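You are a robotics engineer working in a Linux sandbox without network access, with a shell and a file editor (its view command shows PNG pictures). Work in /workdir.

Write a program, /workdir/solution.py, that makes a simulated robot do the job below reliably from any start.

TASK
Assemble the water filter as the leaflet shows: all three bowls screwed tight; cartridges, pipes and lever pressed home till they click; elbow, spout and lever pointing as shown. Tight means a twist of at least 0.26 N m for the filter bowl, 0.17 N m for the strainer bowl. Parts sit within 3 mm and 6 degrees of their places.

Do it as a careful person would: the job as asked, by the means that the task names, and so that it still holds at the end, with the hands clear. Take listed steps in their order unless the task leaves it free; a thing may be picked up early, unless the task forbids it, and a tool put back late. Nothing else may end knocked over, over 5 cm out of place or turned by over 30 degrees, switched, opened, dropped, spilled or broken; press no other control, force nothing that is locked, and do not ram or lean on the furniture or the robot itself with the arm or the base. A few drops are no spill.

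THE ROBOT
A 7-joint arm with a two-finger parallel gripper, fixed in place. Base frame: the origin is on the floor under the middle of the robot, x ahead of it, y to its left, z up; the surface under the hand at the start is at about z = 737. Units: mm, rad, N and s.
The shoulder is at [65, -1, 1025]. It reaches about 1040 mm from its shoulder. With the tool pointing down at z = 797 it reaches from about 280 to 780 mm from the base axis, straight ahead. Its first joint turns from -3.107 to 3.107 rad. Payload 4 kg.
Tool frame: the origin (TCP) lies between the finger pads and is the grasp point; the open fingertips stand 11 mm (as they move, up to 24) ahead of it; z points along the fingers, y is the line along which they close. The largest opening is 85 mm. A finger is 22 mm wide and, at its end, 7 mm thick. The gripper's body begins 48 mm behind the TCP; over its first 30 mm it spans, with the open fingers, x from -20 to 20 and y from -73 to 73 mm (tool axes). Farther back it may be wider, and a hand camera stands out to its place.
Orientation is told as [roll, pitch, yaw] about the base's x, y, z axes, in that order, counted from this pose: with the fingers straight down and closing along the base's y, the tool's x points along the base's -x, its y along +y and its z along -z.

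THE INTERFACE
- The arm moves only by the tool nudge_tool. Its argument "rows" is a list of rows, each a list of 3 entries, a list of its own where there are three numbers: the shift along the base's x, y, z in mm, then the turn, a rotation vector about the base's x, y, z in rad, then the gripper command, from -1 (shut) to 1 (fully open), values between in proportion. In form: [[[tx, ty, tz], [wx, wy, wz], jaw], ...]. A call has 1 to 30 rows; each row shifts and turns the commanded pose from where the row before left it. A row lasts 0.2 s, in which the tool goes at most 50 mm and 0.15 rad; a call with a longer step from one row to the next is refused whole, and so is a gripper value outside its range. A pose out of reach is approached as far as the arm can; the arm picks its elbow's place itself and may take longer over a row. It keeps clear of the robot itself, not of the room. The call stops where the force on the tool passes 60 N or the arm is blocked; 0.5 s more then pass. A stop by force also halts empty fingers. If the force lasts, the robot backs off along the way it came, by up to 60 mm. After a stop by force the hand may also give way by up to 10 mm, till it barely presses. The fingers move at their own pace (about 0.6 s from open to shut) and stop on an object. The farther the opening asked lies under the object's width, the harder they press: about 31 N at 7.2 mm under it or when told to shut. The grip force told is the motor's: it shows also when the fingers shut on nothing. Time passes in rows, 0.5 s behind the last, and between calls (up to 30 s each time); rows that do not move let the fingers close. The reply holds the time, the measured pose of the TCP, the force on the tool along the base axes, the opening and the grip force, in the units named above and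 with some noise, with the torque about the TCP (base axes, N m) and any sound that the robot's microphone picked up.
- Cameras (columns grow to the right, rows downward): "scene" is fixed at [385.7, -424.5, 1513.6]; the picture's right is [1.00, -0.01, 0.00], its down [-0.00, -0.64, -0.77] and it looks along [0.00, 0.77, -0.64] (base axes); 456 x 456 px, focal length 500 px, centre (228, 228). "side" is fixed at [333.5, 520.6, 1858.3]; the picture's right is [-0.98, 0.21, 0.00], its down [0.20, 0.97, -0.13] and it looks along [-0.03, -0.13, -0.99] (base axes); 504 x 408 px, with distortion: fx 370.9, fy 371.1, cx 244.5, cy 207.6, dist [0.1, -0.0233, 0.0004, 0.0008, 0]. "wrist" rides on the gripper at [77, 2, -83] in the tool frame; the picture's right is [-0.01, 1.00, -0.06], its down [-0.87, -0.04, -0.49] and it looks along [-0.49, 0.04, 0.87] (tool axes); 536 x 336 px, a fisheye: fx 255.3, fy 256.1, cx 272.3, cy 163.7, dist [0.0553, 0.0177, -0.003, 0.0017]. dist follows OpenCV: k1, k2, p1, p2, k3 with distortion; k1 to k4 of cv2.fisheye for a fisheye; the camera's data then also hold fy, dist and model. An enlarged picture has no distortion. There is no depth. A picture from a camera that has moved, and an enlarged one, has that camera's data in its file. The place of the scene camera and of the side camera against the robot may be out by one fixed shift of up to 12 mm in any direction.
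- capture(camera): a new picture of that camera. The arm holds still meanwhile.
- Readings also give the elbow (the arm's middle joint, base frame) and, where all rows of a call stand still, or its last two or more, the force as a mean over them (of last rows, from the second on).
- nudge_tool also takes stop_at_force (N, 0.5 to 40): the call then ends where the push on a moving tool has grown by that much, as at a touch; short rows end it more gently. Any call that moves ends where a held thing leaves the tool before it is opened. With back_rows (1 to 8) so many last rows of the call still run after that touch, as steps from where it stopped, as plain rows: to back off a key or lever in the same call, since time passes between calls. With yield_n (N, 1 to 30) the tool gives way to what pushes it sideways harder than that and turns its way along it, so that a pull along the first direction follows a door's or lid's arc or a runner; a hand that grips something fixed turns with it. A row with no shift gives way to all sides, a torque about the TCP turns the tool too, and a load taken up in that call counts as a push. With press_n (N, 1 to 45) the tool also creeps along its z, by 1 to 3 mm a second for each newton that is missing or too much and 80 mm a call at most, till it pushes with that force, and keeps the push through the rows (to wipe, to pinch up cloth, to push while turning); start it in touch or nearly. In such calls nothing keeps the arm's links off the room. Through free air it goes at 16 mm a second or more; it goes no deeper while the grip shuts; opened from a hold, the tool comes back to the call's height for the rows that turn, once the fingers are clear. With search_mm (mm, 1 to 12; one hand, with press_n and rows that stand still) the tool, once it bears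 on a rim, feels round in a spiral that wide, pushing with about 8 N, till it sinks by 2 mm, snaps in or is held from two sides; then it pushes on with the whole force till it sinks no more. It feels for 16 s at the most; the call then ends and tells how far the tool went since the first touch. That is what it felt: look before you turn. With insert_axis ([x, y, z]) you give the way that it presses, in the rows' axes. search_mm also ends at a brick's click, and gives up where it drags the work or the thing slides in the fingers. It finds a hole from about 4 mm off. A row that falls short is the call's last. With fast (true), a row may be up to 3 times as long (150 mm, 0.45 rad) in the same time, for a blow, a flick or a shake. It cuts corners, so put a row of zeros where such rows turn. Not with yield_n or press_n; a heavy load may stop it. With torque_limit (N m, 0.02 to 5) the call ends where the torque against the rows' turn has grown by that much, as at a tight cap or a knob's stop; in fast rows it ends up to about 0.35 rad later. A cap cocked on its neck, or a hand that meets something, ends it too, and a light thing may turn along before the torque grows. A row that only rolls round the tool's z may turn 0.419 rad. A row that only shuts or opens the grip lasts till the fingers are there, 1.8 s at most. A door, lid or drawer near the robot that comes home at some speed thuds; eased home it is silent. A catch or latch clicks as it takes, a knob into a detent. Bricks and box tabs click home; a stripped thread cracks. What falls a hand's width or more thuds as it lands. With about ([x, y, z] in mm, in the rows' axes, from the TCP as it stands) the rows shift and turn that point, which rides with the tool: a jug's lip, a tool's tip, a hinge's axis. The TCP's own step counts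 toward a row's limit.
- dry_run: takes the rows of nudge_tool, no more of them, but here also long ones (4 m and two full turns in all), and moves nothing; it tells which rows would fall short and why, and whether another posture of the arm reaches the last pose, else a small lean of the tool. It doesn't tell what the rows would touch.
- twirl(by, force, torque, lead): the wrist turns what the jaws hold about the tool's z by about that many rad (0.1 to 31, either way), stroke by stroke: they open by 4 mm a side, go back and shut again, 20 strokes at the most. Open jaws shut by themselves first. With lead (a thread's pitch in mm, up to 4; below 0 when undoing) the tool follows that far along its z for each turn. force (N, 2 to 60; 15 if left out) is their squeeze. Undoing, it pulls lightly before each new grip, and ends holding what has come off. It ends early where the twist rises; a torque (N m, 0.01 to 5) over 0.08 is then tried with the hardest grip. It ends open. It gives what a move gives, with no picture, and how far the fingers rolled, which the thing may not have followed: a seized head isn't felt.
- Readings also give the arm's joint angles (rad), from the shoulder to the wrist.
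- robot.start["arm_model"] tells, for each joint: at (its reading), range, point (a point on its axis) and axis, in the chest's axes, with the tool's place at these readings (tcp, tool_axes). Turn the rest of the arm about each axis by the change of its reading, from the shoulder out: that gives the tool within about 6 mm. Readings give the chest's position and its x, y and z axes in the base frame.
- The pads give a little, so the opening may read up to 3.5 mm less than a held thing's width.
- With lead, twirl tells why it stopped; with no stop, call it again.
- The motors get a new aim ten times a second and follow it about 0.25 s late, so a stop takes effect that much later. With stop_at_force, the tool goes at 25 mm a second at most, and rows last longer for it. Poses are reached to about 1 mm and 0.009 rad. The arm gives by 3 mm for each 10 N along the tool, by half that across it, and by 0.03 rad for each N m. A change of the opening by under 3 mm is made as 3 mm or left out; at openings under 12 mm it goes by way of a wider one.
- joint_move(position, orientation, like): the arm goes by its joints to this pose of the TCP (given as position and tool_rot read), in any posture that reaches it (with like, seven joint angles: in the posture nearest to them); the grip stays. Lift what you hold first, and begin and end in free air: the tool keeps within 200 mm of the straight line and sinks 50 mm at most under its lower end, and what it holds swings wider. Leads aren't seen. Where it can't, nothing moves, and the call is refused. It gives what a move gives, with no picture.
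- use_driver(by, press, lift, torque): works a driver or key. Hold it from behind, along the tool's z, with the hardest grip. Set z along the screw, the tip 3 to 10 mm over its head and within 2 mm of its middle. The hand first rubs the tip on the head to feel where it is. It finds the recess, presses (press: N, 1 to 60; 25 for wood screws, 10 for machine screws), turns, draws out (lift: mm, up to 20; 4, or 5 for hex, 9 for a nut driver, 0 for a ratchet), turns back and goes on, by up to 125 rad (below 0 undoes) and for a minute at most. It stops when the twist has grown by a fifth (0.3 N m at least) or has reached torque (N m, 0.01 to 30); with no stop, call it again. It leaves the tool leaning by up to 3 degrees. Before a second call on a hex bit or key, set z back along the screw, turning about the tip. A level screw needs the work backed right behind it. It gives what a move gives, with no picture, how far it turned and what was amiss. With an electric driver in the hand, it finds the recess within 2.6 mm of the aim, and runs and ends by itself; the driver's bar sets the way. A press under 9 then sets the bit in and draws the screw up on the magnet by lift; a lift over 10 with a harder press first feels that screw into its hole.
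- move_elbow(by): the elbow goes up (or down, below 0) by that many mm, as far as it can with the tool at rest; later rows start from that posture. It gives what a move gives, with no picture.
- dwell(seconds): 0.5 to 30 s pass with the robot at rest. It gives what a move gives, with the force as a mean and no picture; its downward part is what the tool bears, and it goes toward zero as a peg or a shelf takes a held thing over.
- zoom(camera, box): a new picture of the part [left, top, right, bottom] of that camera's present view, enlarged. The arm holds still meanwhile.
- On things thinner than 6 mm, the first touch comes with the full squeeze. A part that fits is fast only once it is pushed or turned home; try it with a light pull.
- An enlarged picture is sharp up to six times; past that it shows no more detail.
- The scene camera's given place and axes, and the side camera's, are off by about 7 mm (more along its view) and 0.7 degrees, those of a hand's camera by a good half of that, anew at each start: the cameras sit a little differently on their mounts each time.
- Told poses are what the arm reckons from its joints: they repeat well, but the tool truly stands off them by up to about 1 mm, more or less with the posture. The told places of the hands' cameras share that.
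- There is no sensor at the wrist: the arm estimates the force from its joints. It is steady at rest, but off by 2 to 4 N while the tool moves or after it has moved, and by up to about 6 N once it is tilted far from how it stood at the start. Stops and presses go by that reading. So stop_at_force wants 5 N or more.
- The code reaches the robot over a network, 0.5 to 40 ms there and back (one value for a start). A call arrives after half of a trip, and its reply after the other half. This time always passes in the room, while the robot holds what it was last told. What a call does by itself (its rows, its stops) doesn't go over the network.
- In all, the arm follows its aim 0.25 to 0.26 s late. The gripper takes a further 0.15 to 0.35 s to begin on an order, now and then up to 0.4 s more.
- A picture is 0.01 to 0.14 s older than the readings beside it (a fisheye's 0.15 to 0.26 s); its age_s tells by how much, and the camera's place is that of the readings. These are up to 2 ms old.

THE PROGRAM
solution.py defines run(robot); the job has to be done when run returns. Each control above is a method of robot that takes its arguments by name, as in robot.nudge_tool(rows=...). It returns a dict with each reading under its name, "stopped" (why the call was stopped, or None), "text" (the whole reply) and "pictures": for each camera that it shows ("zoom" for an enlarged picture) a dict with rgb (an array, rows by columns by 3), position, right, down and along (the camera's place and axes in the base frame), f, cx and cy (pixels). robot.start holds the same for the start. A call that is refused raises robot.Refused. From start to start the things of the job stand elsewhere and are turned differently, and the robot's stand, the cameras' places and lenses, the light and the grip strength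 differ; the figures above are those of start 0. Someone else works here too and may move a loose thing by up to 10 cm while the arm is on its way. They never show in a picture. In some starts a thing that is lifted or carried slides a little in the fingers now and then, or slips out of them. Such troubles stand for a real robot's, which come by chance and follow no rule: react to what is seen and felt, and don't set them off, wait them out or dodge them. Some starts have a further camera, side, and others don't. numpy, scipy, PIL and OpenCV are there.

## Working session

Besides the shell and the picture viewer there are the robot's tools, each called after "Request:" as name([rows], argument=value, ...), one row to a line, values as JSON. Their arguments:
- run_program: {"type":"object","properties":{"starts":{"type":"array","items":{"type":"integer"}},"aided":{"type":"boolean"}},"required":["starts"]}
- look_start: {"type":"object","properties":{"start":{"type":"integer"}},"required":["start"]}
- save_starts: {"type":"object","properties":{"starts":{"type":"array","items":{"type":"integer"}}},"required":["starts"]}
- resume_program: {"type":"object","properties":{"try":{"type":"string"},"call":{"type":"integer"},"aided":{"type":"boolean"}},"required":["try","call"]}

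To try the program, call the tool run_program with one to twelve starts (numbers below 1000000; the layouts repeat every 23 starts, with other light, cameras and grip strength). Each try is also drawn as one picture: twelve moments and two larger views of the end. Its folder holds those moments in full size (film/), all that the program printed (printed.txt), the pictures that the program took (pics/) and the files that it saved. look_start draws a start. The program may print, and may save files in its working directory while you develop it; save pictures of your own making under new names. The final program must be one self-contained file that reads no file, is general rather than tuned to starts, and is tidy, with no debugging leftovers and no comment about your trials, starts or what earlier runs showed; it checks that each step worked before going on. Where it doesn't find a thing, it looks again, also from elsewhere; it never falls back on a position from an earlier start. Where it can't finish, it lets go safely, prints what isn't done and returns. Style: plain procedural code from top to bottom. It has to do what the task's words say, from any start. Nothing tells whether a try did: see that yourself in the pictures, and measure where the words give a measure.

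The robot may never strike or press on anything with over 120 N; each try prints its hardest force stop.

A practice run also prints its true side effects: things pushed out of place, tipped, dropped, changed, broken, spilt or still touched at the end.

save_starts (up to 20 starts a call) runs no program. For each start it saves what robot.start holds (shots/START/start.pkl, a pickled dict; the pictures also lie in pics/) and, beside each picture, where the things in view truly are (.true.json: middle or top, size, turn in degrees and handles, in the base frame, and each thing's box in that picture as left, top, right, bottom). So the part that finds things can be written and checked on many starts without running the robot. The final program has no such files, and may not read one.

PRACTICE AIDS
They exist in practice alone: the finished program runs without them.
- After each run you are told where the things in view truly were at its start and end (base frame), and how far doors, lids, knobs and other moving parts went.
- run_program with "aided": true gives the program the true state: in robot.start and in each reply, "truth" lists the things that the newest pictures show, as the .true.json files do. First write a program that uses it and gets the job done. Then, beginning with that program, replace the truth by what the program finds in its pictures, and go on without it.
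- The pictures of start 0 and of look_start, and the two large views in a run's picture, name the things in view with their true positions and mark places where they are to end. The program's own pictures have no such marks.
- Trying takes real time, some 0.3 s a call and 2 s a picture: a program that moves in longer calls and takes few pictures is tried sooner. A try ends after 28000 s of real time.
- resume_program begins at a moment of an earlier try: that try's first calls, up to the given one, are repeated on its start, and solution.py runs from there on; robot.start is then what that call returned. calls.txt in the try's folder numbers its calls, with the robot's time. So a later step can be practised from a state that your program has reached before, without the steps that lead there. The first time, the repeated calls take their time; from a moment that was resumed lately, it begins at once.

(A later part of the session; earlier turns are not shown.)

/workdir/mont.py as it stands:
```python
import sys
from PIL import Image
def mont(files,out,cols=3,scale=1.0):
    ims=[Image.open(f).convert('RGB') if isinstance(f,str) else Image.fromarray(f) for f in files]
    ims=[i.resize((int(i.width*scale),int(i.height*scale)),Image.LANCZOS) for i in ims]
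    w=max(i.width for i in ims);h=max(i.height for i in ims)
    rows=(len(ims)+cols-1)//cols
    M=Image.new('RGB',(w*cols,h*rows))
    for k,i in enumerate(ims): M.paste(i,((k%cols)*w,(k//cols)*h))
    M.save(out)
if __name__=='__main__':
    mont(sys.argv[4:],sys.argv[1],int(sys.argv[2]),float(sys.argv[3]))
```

View /workdir/tmp/a.png

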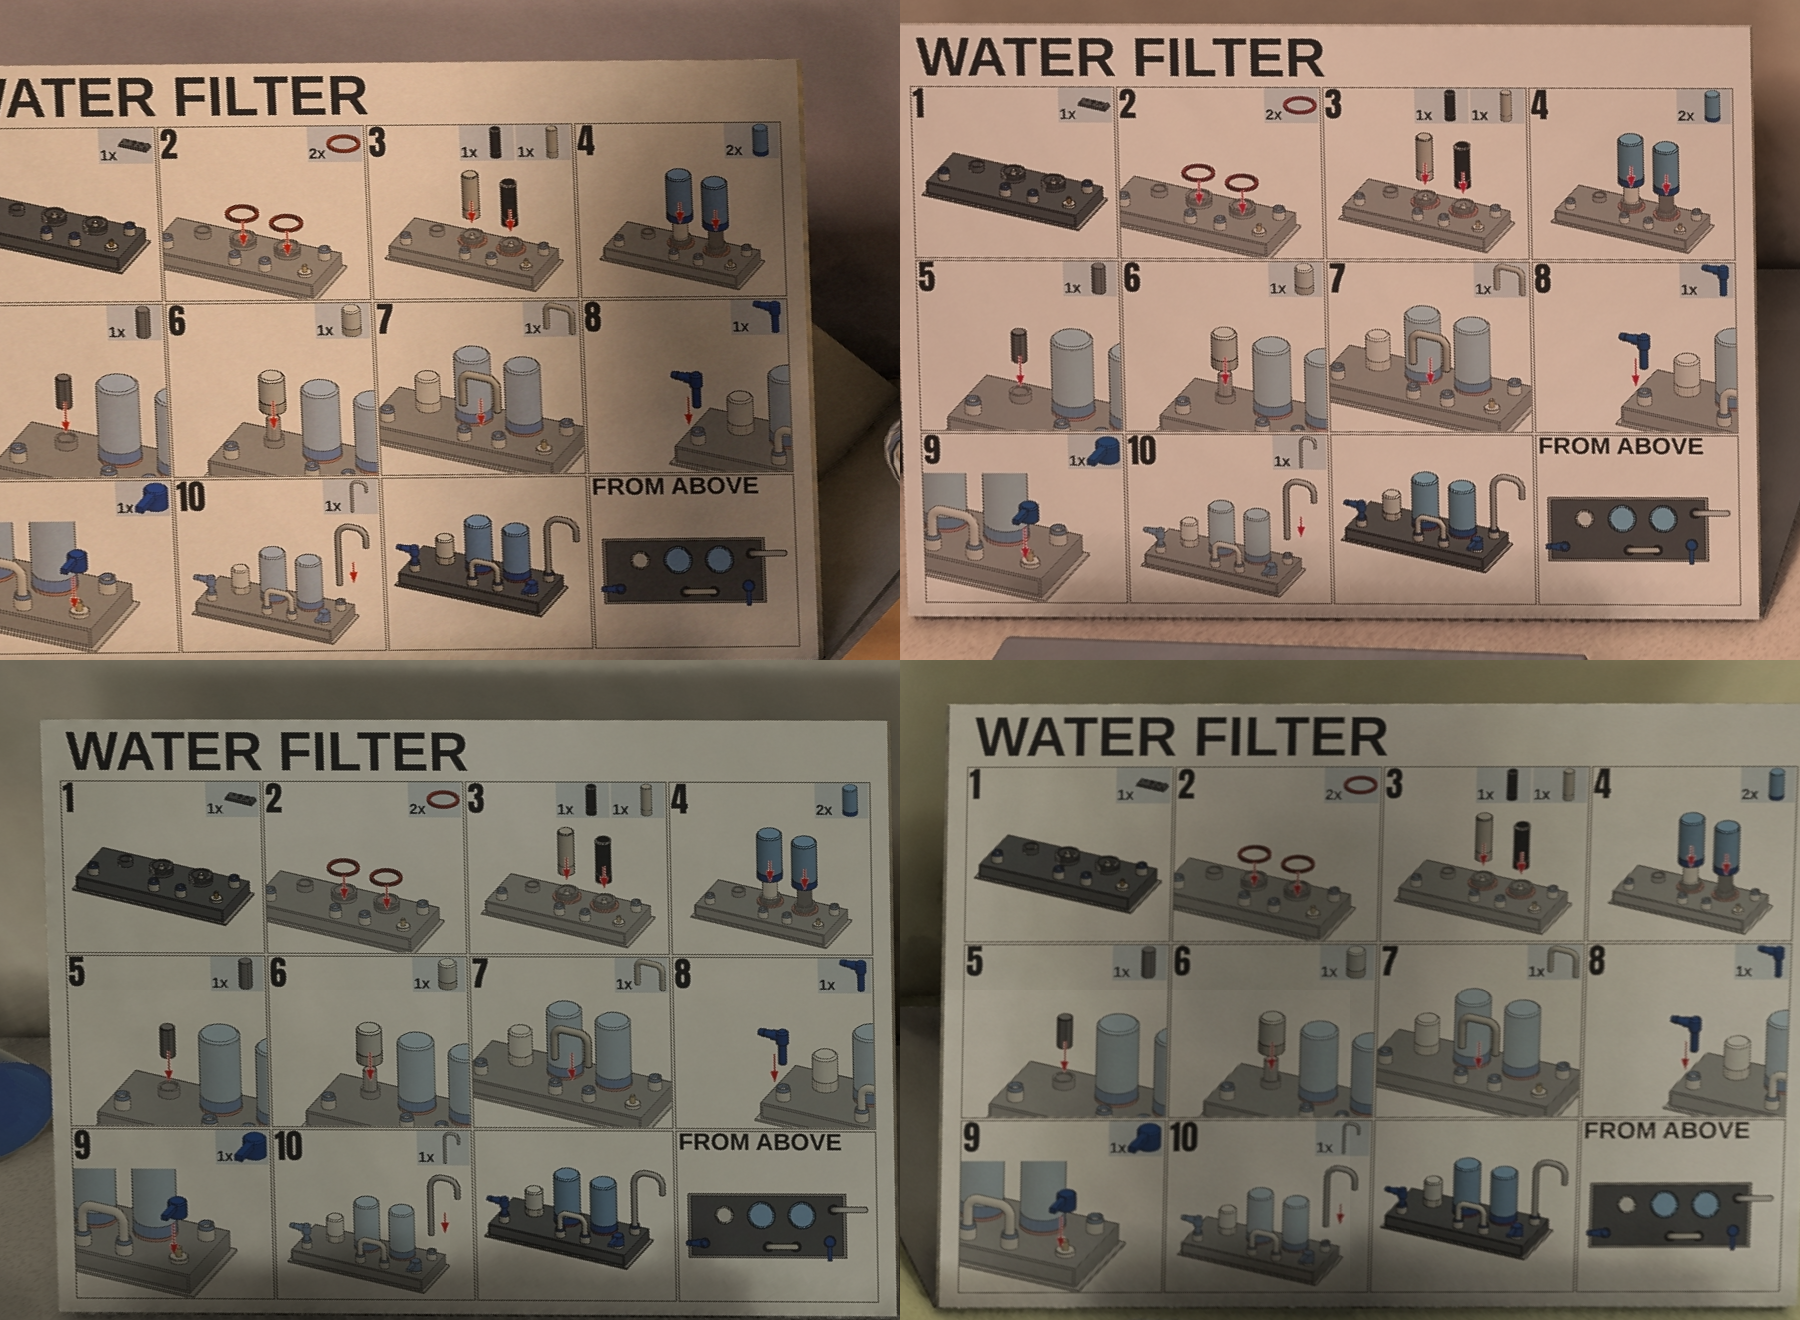

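```bash
cd /workdir
cat > base.py <<'EOF'
import numpy as np, cv2, pickle, time
from scipy.spatial.transform import Rotation as Rot
DOWN=np.diag([-1.,1.,-1.])
def rv(v): return Rot.from_rotvec(v).as_matrix()
def pose(r): return np.array(r['position']),Rot.from_euler('xyz',r['tool_rot']).as_matrix()@DOWN
class S: pass
S.log=[]
def keep(r):
    S.r=r; return r
def goto(robot,p,R,jaw=1,**kw):
    p0,R0=pose(S.r); d=np.array(p)-p0; w=Rot.from_matrix(R@R0.T).as_rotvec()
    n=int(max(np.linalg.norm(d)/40,np.linalg.norm(w)/0.14))+1
    rows=[[list(d/n),list(w/n),jaw]]*n
    for i in range(0,n,30): keep(robot.nudge_tool(rows=rows[i:i+30],**kw))
    p1,R1=pose(S.r)
    print('goto err',np.round(p1-p,1),np.round(Rot.from_matrix(R1@R.T).as_rotvec(),3),S.r['stopped'],S.r['joint angles'],S.r['wrist_force'])
def fish(p,X):
    d=np.asarray(X)-p['position']; x,y,z=d@p['right'],d@p['down'],d@p['along']
    if p.get('model')!='fisheye': return np.stack([p['cx']+p['f']*x/z,p['cy']+p['f']*y/z],-1)
    r=np.hypot(x,y); t=np.arctan2(r,z); k=p['dist']; td=t*(1+k[0]*t**2+k[1]*t**4+k[2]*t**6+k[3]*t**8)
    return np.stack([p['cx']+p['f']*td*x/r,p['cy']+p['fy']*td*y/r],-1)
EOF
cat > solution.py <<'EOF'
from base import *
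def run(robot):
    keep(robot.start)
    T={t['name']:t for t in robot.start['truth']}
    m=np.array(T['filter manifold']['centre'])
    t=time.time()
    r=robot.nudge_tool(rows=[[[0,0,10],[0,0,0],1]]); keep(r)
    print(r['text'],list(r),list(r.get('pictures',{})),time.time()-t)
    r=robot.dwell(seconds=0.5); print(r['text'])
    r=robot.dry_run(rows=[[[0,0,10],[0,0,0],1],[[500,0,10],[0,0,0],1],[[-500,0,10],[0,0,-2],1],[[0,0,10],[0,0,-2],1]]); print(r)
    sc=robot.start['pictures']['scene']
    for yaw in (0.38,0.38+np.pi/2,0.38+np.pi,0.38+1.5*np.pi):
        R=rv([0,0,yaw])@DOWN
        p=m+[0,0,240]
        goto(robot,p,R,1 if yaw<3 else -1)
        robot.dwell(seconds=0.5)
        q=fish(sc,p+[0,0,110])
        robot.zoom(camera='scene',box=[q[0]-70,q[1]-70,q[0]+70,q[1]+70])
        t=time.time()
        r=robot.capture(camera='wrist'); print(list(r),time.time()-t)
        t=time.time()
        r=robot.zoom(camera='wrist',box=[140,20,400,280]); print(list(r),time.time()-t)
EOF
```

```text
(no output)
```

Request:
run_program(starts=[1], aided=true)

```text
start 1: the program crashed; ended at 0 s after 0 calls; force stops 0; side effects: none; picture: runs/005_start1/film.png
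truly, at the start (base frame, mm): filter manifold middle [365.0, 326.0, 759.0], turned -39.0 degrees; seal ring middle [54.0, 495.0, 747.0], turned -48.0 degrees; seal ring middle [112.0, 430.0, 747.0], turned -48.0 degrees; strainer gauze middle [327.0, 185.0, 754.0], turned 39.0 degrees; white cartridge middle [189.0, 707.0, 748.0], turned -125.0 degrees; black cartridge middle [180.0, 505.0, 748.0], turned 42.0 degrees; filter bowl middle [122.0, 588.0, 760.0], turned 53.0 degrees; filter bowl middle [299.0, 669.0, 760.0], turned -122.0 degrees; strainer bowl middle [504.0, 75.0, 751.0], turned 100.0 degrees; link pipe middle [600.0, 189.0, 769.0], turned 134.0 degrees; inlet elbow middle [729.0, 321.0, 738.0], turned -109.0 degrees; curved spout middle [679.0, 203.0, 816.0], turned -46.0 degrees; tap lever middle [567.0, 27.0, 742.0], turned 79.0 degrees; leaflet middle [495.0, 474.0, 855.0], turned -40.0 degrees; pipe rack middle [658.0, 173.0, 743.0], turned -46.0 degrees
truly, at the end (base frame, mm): filter manifold middle [365.0, 326.0, 759.0], turned -39.0 degrees; seal ring middle [54.0, 495.0, 747.0], turned -48.0 degrees; seal ring middle [112.0, 430.0, 747.0], turned -48.0 degrees; strainer gauze middle [327.0, 185.0, 754.0], turned 39.0 degrees; white cartridge middle [189.0, 707.0, 748.0], turned -125.0 degrees; black cartridge middle [180.0, 505.0, 748.0], turned 42.0 degrees; filter bowl middle [122.0, 588.0, 760.0], turned 53.0 degrees; filter bowl middle [299.0, 669.0, 760.0], turned -122.0 degrees; strainer bowl middle [504.0, 75.0, 751.0], turned 100.0 degrees; link pipe middle [600.0, 189.0, 769.0], turned 134.0 degrees; inlet elbow middle [729.0, 321.0, 738.0], turned -109.0 degrees; curved spout middle [679.0, 203.0, 816.0], turned -46.0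 degrees; tap lever middle [567.0, 27.0, 742.0], turned 79.0 degrees; leaflet middle [495.0, 474.0, 855.0], turned -40.0 degrees; pipe rack middle [658.0, 173.0, 743.0], turned -46.0 degrees
Traceback (most recent call last):
  File "solution.py", line 1, in <module>
    from base import *
ModuleNotFoundError: No module named 'base'
```

```bash
cd /workdir; tail -n +2 solution.py > t1.py; cat base.py t1.py > solution.py
```

```text
(no output)
```

Request:
run_program(starts=[1], aided=true)

```text
start 1: the program ran to its end; ended at 17 s after 23 calls; force stops 0; side effects: none; picture: runs/006_start1/film.png
truly, at the start (base frame, mm): filter manifold middle [365.0, 326.0, 759.0], turned -39.0 degrees; seal ring middle [54.0, 495.0, 747.0], turned -48.0 degrees; seal ring middle [112.0, 430.0, 747.0], turned -48.0 degrees; strainer gauze middle [327.0, 185.0, 754.0], turned 39.0 degrees; white cartridge middle [189.0, 707.0, 748.0], turned -125.0 degrees; black cartridge middle [180.0, 505.0, 748.0], turned 42.0 degrees; filter bowl middle [122.0, 588.0, 760.0], turned 53.0 degrees; filter bowl middle [299.0, 669.0, 760.0], turned -122.0 degrees; strainer bowl middle [504.0, 75.0, 751.0], turned 100.0 degrees; link pipe middle [600.0, 189.0, 769.0], turned 134.0 degrees; inlet elbow middle [729.0, 321.0, 738.0], turned -109.0 degrees; curved spout middle [679.0, 203.0, 816.0], turned -46.0 degrees; tap lever middle [567.0, 27.0, 742.0], turned 79.0 degrees; leaflet middle [495.0, 474.0, 855.0], turned -40.0 degrees; pipe rack middle [658.0, 173.0, 743.0], turned -46.0 degrees
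truly, at the end (base frame, mm): filter manifold middle [365.0, 326.0, 759.0], turned -39.0 degrees; seal ring middle [54.0, 495.0, 747.0], turned -48.0 degrees; seal ring middle [112.0, 430.0, 747.0], turned -48.0 degrees; strainer gauze middle [327.0, 185.0, 754.0], turned 39.0 degrees; white cartridge middle [189.0, 707.0, 748.0], turned -125.0 degrees; black cartridge middle [180.0, 505.0, 748.0], turned 42.0 degrees; filter bowl middle [122.0, 588.0, 760.0], turned 53.0 degrees; filter bowl middle [299.0, 669.0, 760.0], turned -122.0 degrees; strainer bowl middle [504.0, 75.0, 751.0], turned 100.0 degrees; link pipe middle [600.0, 189.0, 769.0], turned 134.0 degrees; inlet elbow middle [729.0, 321.0, 738.0], turned -109.0 degrees; curved spout middle [679.0, 203.0, 816.0], turned -46.0 degrees; tap lever middle [567.0, 27.0, 742.0], turned 79.0 degrees; leaflet middle [495.0, 474.0, 855.0], turned -40.0 degrees; seal rest middle [83.0, 463.0, 738.0], turned -48.0 degrees; pipe rack middle [658.0, 173.0, 743.0], turned -46.0 degrees
, {'name': 'filter bowl', 'centre': [122.0, 588.0, 760.0], 'size': [57.0, 57.0, 111.0], 'yaw': 53.0, 'tilt': 90, 'foot_top_z': [731.0, 788.0]}, {'name': 'filter bowl', 'centre': [299.0, 669.0, 760.0], 'size': [57.0, 57.0, 111.0], 'yaw': -122.0, 'tilt': 90, 'foot_top_z': [731.0, 788.0]}, {'name': 'strainer bowl', 'centre': [504.0, 75.0, 751.0], 'size': [39.0, 39.0, 58.0], 'yaw': 100.0, 'tilt': 91, 'foot_top_z': [731.0, 771.0]}, {'name': 'link pipe', 'centre': [600.0, 189.0, 769.0], 'size': [71.0, 12.0, 66.0], 'yaw': 134.0, 'tilt': 0, 'foot_top_z': [736.0, 802.0]}, {'name': 'inlet elbow', 'centre': [729.0, 321.0, 738.0], 'size': [47.0, 19.0, 58.0], 'yaw': -109.0, 'tilt': 85, 'foot_top_z': [723.0, 753.0]}, {'name': 'curved spout', 'centre':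 [679.0, 203.0, 816.0], 'size': [81.0, 12.0, 163.0], 'yaw': -46.0, 'tilt': 2, 'foot_top_z': [734.0, 899.0]}, {'name': 'tap lever', 'centre': [567.0, 27.0, 742.0], 'size': [25.0, 54.0, 22.0], 'yaw': 79.0, 'tilt': 0, 'foot_top_z': [732.0, 753.0]}, {'name': 'leaflet', 'centre': [495.0, 474.0, 855.0], 'size': [391.0, 179.0, 247.0], 'yaw': -40.0, 'tilt': 0, 'foot_top_z': [732.0, 978.0]}, {'name': 'pipe rack', 'centre': [658.0, 173.0, 743.0], 'size': [196.0, 113.0, 23.0], 'yaw': -46.0, 'tilt': 0, 'foot_top_z': [732.0, 754.0]}], 'pictures': {}}
goto err [-0.6  0.2  0.4] [ 0.     0.    -0.001] None [0.508, 0.408, -0.452, 1.545, 0.185, 1.232, 2.532] [0.7, -0.3, 1.7]
['stopped', 'text', 'taken', 'truth', 'pictures'] 0.5063645839691162
['stopped', 'text', '1.73 times; it has an f, cx and cy of its own', 'truth', 'pictures'] 0.46246337890625
goto err [-0.7  0.3 -0.6] [ 0.004 -0.004 -0.141] None [0.199, 1.264, -2.065, 1.539, 1.244, 2.047, 3.056] [0.0, -0.6, -0.2]
['stopped', 'text', 'taken', 'truth', 'pictures'] 0.5754048824310303
['stopped', 'text', '1.73 times; it has an f, cx and cy of its own', 'truth', 'pictures'] 0.4745628833770752
goto err [-2.   0.2 -0.5] [ 6.000e-03 -1.000e-03 -1.705e+00] None [0.199, 1.26, -2.063, 1.543, 1.243, 2.047, 3.058] [-0.1, -0.6, 0.3]
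['stopped', 'text', 'taken', 'truth', 'pictures'] 0.5157339572906494
['stopped', 'text', '1.73 times; it has an f, cx and cy of its own', 'truth', 'pictures'] 0.4867367744445801
goto err [ 0.7  0.9 -1. ] [-0.004  0.001  0.007] None [0.101, 0.723, -1.316, 1.524, 0.702, 1.443, 0.51] [0.1, -1.1, 0.2]
['stopped', 'text', 'taken', 'truth', 'pictures'] 0.738584041595459
['stopped', 'text', '1.73 times; it has an f, cx and cy of its own', 'truth', 'pictures'] 0.5158388614654541
```

```bash
cd /workdir; d=$(ls -d runs/* | tail -1); cut -c1-900 $d/printed.txt; ls $d/pics | grep png | tr '\n' ' '; cat $d/calls.txt | tr '\n' ';'
```

```text
clock: 1.2
position: [472.3, 268.7, 1072.5]
tool_rot: [0.0, 0.0, 0.0]
wrist_force: [0.0, 0.1, 0.7]
moment: [0.0, -0.03, -0.21]
width: 85.1
gripper_force: 0.2
joint angles: [0.389, 0.461, -0.318, 1.199, 0.14, 1.503, 2.457]
elbow: [233.0, 65.0, 1403.1]
joints allow a turn about the tool's z of: [6.283, -0.698]
chest position: [-0.1, 0.0, 1024.8]
chest axes: [[1.0, 0.0, 0.0], [0.0, 1.0, 0.0], [0.0, 0.0, 1.0]] ['stopped', 'text', 'clock', 'position', 'tool_rot', 'wrist_force', 'moment', 'width', 'gripper_force', 'joint angles', 'elbow', "joints allow a turn about the tool's z of", 'chest position', 'chest axes', 'truth', 'pictures'] [] 0.4624447822570801
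clock: 2.3
position: [472.2, 268.7, 1072.4]
tool_rot: [0.0, 0.0, 0.0]
wrist_force: [-0.1, 0.1, 0.7]
mean force: [-0.03, 0.05, 0.64]
moment: [0.0, -0.04, -0.21]
width: 85.1
gripper_force: 0.0
joint angles: [0.389, 0.461, -0.316, 1.199, 0.14, 1.503, 2.457]
elbow: [233.0, 65.0, 1403.1]
chest position: [-0.1, 0.0, 1024.8]
chest axes: [[1.0, 0.0, 0.0], [0.0, 1.0, 0.0], [0.0, 0.0, 1.0]]
{'stopped': None, 'text': 'would fall short: row 2, 3 (row 2: joint 4, 6 at its end (1 is at the shoulder); short by 330.0 mm and 0.017 rad; another posture of the arm reaches the last pose)', 'would fall short': 'row 2, 3 (row 2: joint 4, 6 at its end (1 is at the shoulder); short by 330.0 mm and 0.017 rad; another posture of the arm reaches the last pose)', 'truth': [{'name': 'filter manifold', 'centre': [365.0, 326.0, 759.0], 'size': [330.0, 136.0, 55.0], 'yaw': -39.0, 'tilt': 0, 'foot_top_z': [732.0, 786.0]}, {'name': 'seal ring', 'centre': [54.0, 495.0, 747.0], 'size': [58.0, 58.0, 4.0], 'yaw': -48.0, 'tilt': 0, 'foot_top_z': [745.0, 750.0]}, {'name': 'seal ring', 'centre': [112.0, 430.0, 747.0], 'size': [58.0, 58.0, 4.0], 'yaw': -48.0, 'tilt': 0, 'foot_top_z': [745.0, 750.0]}, {'name': 'strainer gauze', 'centre': [327.0, 185.0, 754.0], 'size': [20.0, 20.0, 45.0], 'yaw': 39.0, 'tilt
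goto err [-0.6  0.2  0.4] [ 0.     0.    -0.001] None [0.508, 0.408, -0.452, 1.545, 0.185, 1.232, 2.532] [0.7, -0.3, 1.7]
['stopped', 'text', 'taken', 'truth', 'pictures'] 0.5063645839691162
['stopped', 'text', '1.73 times; it has an f, cx and cy of its own', 'truth', 'pictures'] 0.46246337890625
goto err [-0.7  0.3 -0.6] [ 0.004 -0.004 -0.141] None [0.199, 1.264, -2.065, 1.539, 1.244, 2.047, 3.056] [0.0, -0.6, -0.2]
['stopped', 'text', 'taken', 'truth', 'pictures'] 0.5754048824310303
['stopped', 'text', '1.73 times; it has an f, cx and cy of its own', 'truth', 'pictures'] 0.4745628833770752
goto err [-2.   0.2 -0.5] [ 6.000e-03 -1.000e-03 -1.705e+00] None [0.199, 1.26, -2.063, 1.543, 1.243, 2.047, 3.058] [-0.1, -0.6, 0.3]
['stopped', 'text', 'taken', 'truth', 'pictures'] 0.5157339572906494
['stopped', 'text', '1.73 times; it has an f, cx and cy of its own', 'truth', 'pictures'] 0.4867367744445801
goto err [ 0.7  0.9 -1. ] [-0.004  0.001  0.007] None [0.101, 0.723, -1.316, 1.524, 0.702, 1.443, 0.51] [0.1, -1.1, 0.2]
['stopped', 'text', 'taken', 'truth', 'pictures'] 0.738584041595459
['stopped', 'text', '1.73 times; it has an f, cx and cy of its own', 'truth', 'pictures'] 0.5158388614654541
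000_scene.png 000_side.png 000_wrist.png 006_zoom.png 007_wrist.png 008_zoom.png 012_zoom.png 013_wrist.png 014_zoom.png 017_zoom.png 018_wrist.png 019_zoom.png 023_zoom.png 024_wrist.png 025_zoom.png 1 1.2 s nudge_tool;2 2.3 s dwell;3 2.3 s dry_run;4 3.7 s nudge_tool;5 4.8 s dwell;6 4.8 s zoom;7 4.8 s capture;8 4.8 s zoom;9 7.9 s nudge_tool;10 8.9 s dwell;11 9.0 s zoom;12 9.0 s capture;13 9.0 s zoom;14 10.3 s nudge_tool;15 11.3 s dwell;16 11.3 s zoom;17 11.4 s capture;18 11.4 s zoom;19 16.3 s nudge_tool;20 17.4 s dwell;21 17.4 s zoom;22 17.4 s capture;23 17.4 s zoom;
```

```bash
cd /workdir; d=runs/006_start1/pics; python3 mont.py tmp/a.png 3 1.0 $d/006_zoom.png $d/017_zoom.png $d/023_zoom.png $d/008_zoom.png $d/014_zoom.png $d/025_zoom.png $d/007_wrist.png $d/013_wrist.png $d/024_wrist.png
```

```text
(no output)
```

View /workdir/tmp/a.png

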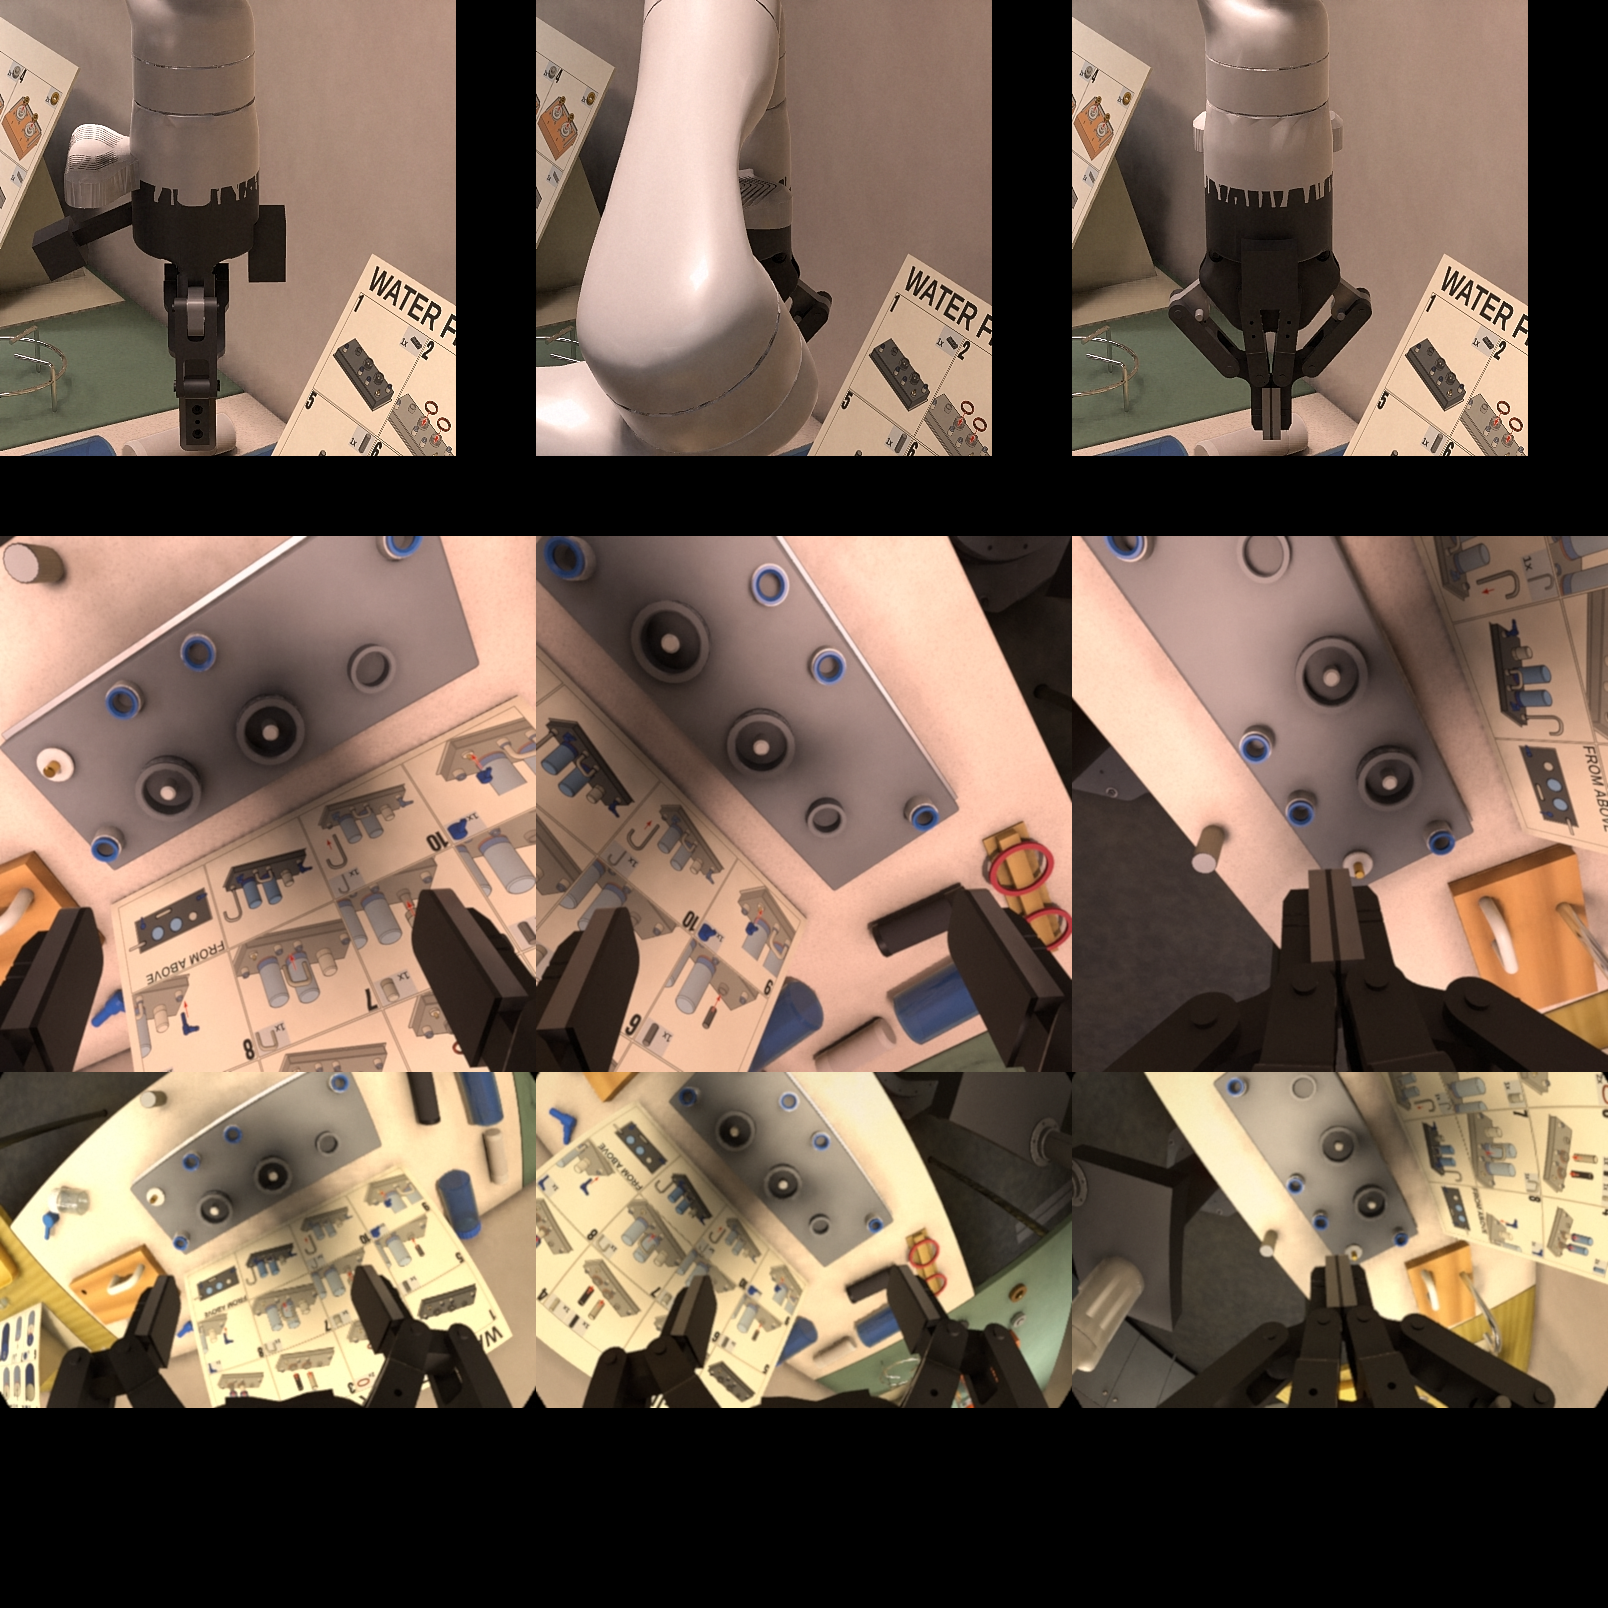

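```bash
cd /workdir; cat > ortho0.py <<'EOF'
import pickle,json,numpy as np,cv2
from mont import mont
ims=[]
for s in range(12):
    d=pickle.load(open(f'shots/{s}/start.pkl','rb'))
    z0=[t for t in json.load(open(f'shots/{s}/pics/000_scene.true.json'))['things'] if t['name']=='filter manifold'][0]['foot_top_z'][0]
    p=d['pictures']['scene']
    U,V=np.meshgrid(np.arange(-750,850,3.),np.arange(1000,100,-3.))
    X=np.stack([(U+V)/2**.5,(V-U)/2**.5,U*0+z0],-1)-p['position']
    z=X@p['along'];x=X@p['right']/z;y=X@p['down']/z
    im=cv2.remap(p['rgb'],(p['cx']+p['f']*x).astype('f'),(p['cy']+p['f']*y).astype('f'),1)
    for v in range(200,1000,100): cv2.line(im,(0,(1000-v)//3),(12,(1000-v)//3),(255,255,0)); cv2.putText(im,str(v),(14,(1000-v)//3+3),0,.3,(255,255,0))
    for u in range(-600,850,200): cv2.putText(im,'|'+str(u),((u+750)//3,295),0,.3,(255,255,0))
    ims.append(im)
mont(ims,'tmp/a.png',3,1.0)
EOF
python3 ortho0.py
```

```text
(no output)
```

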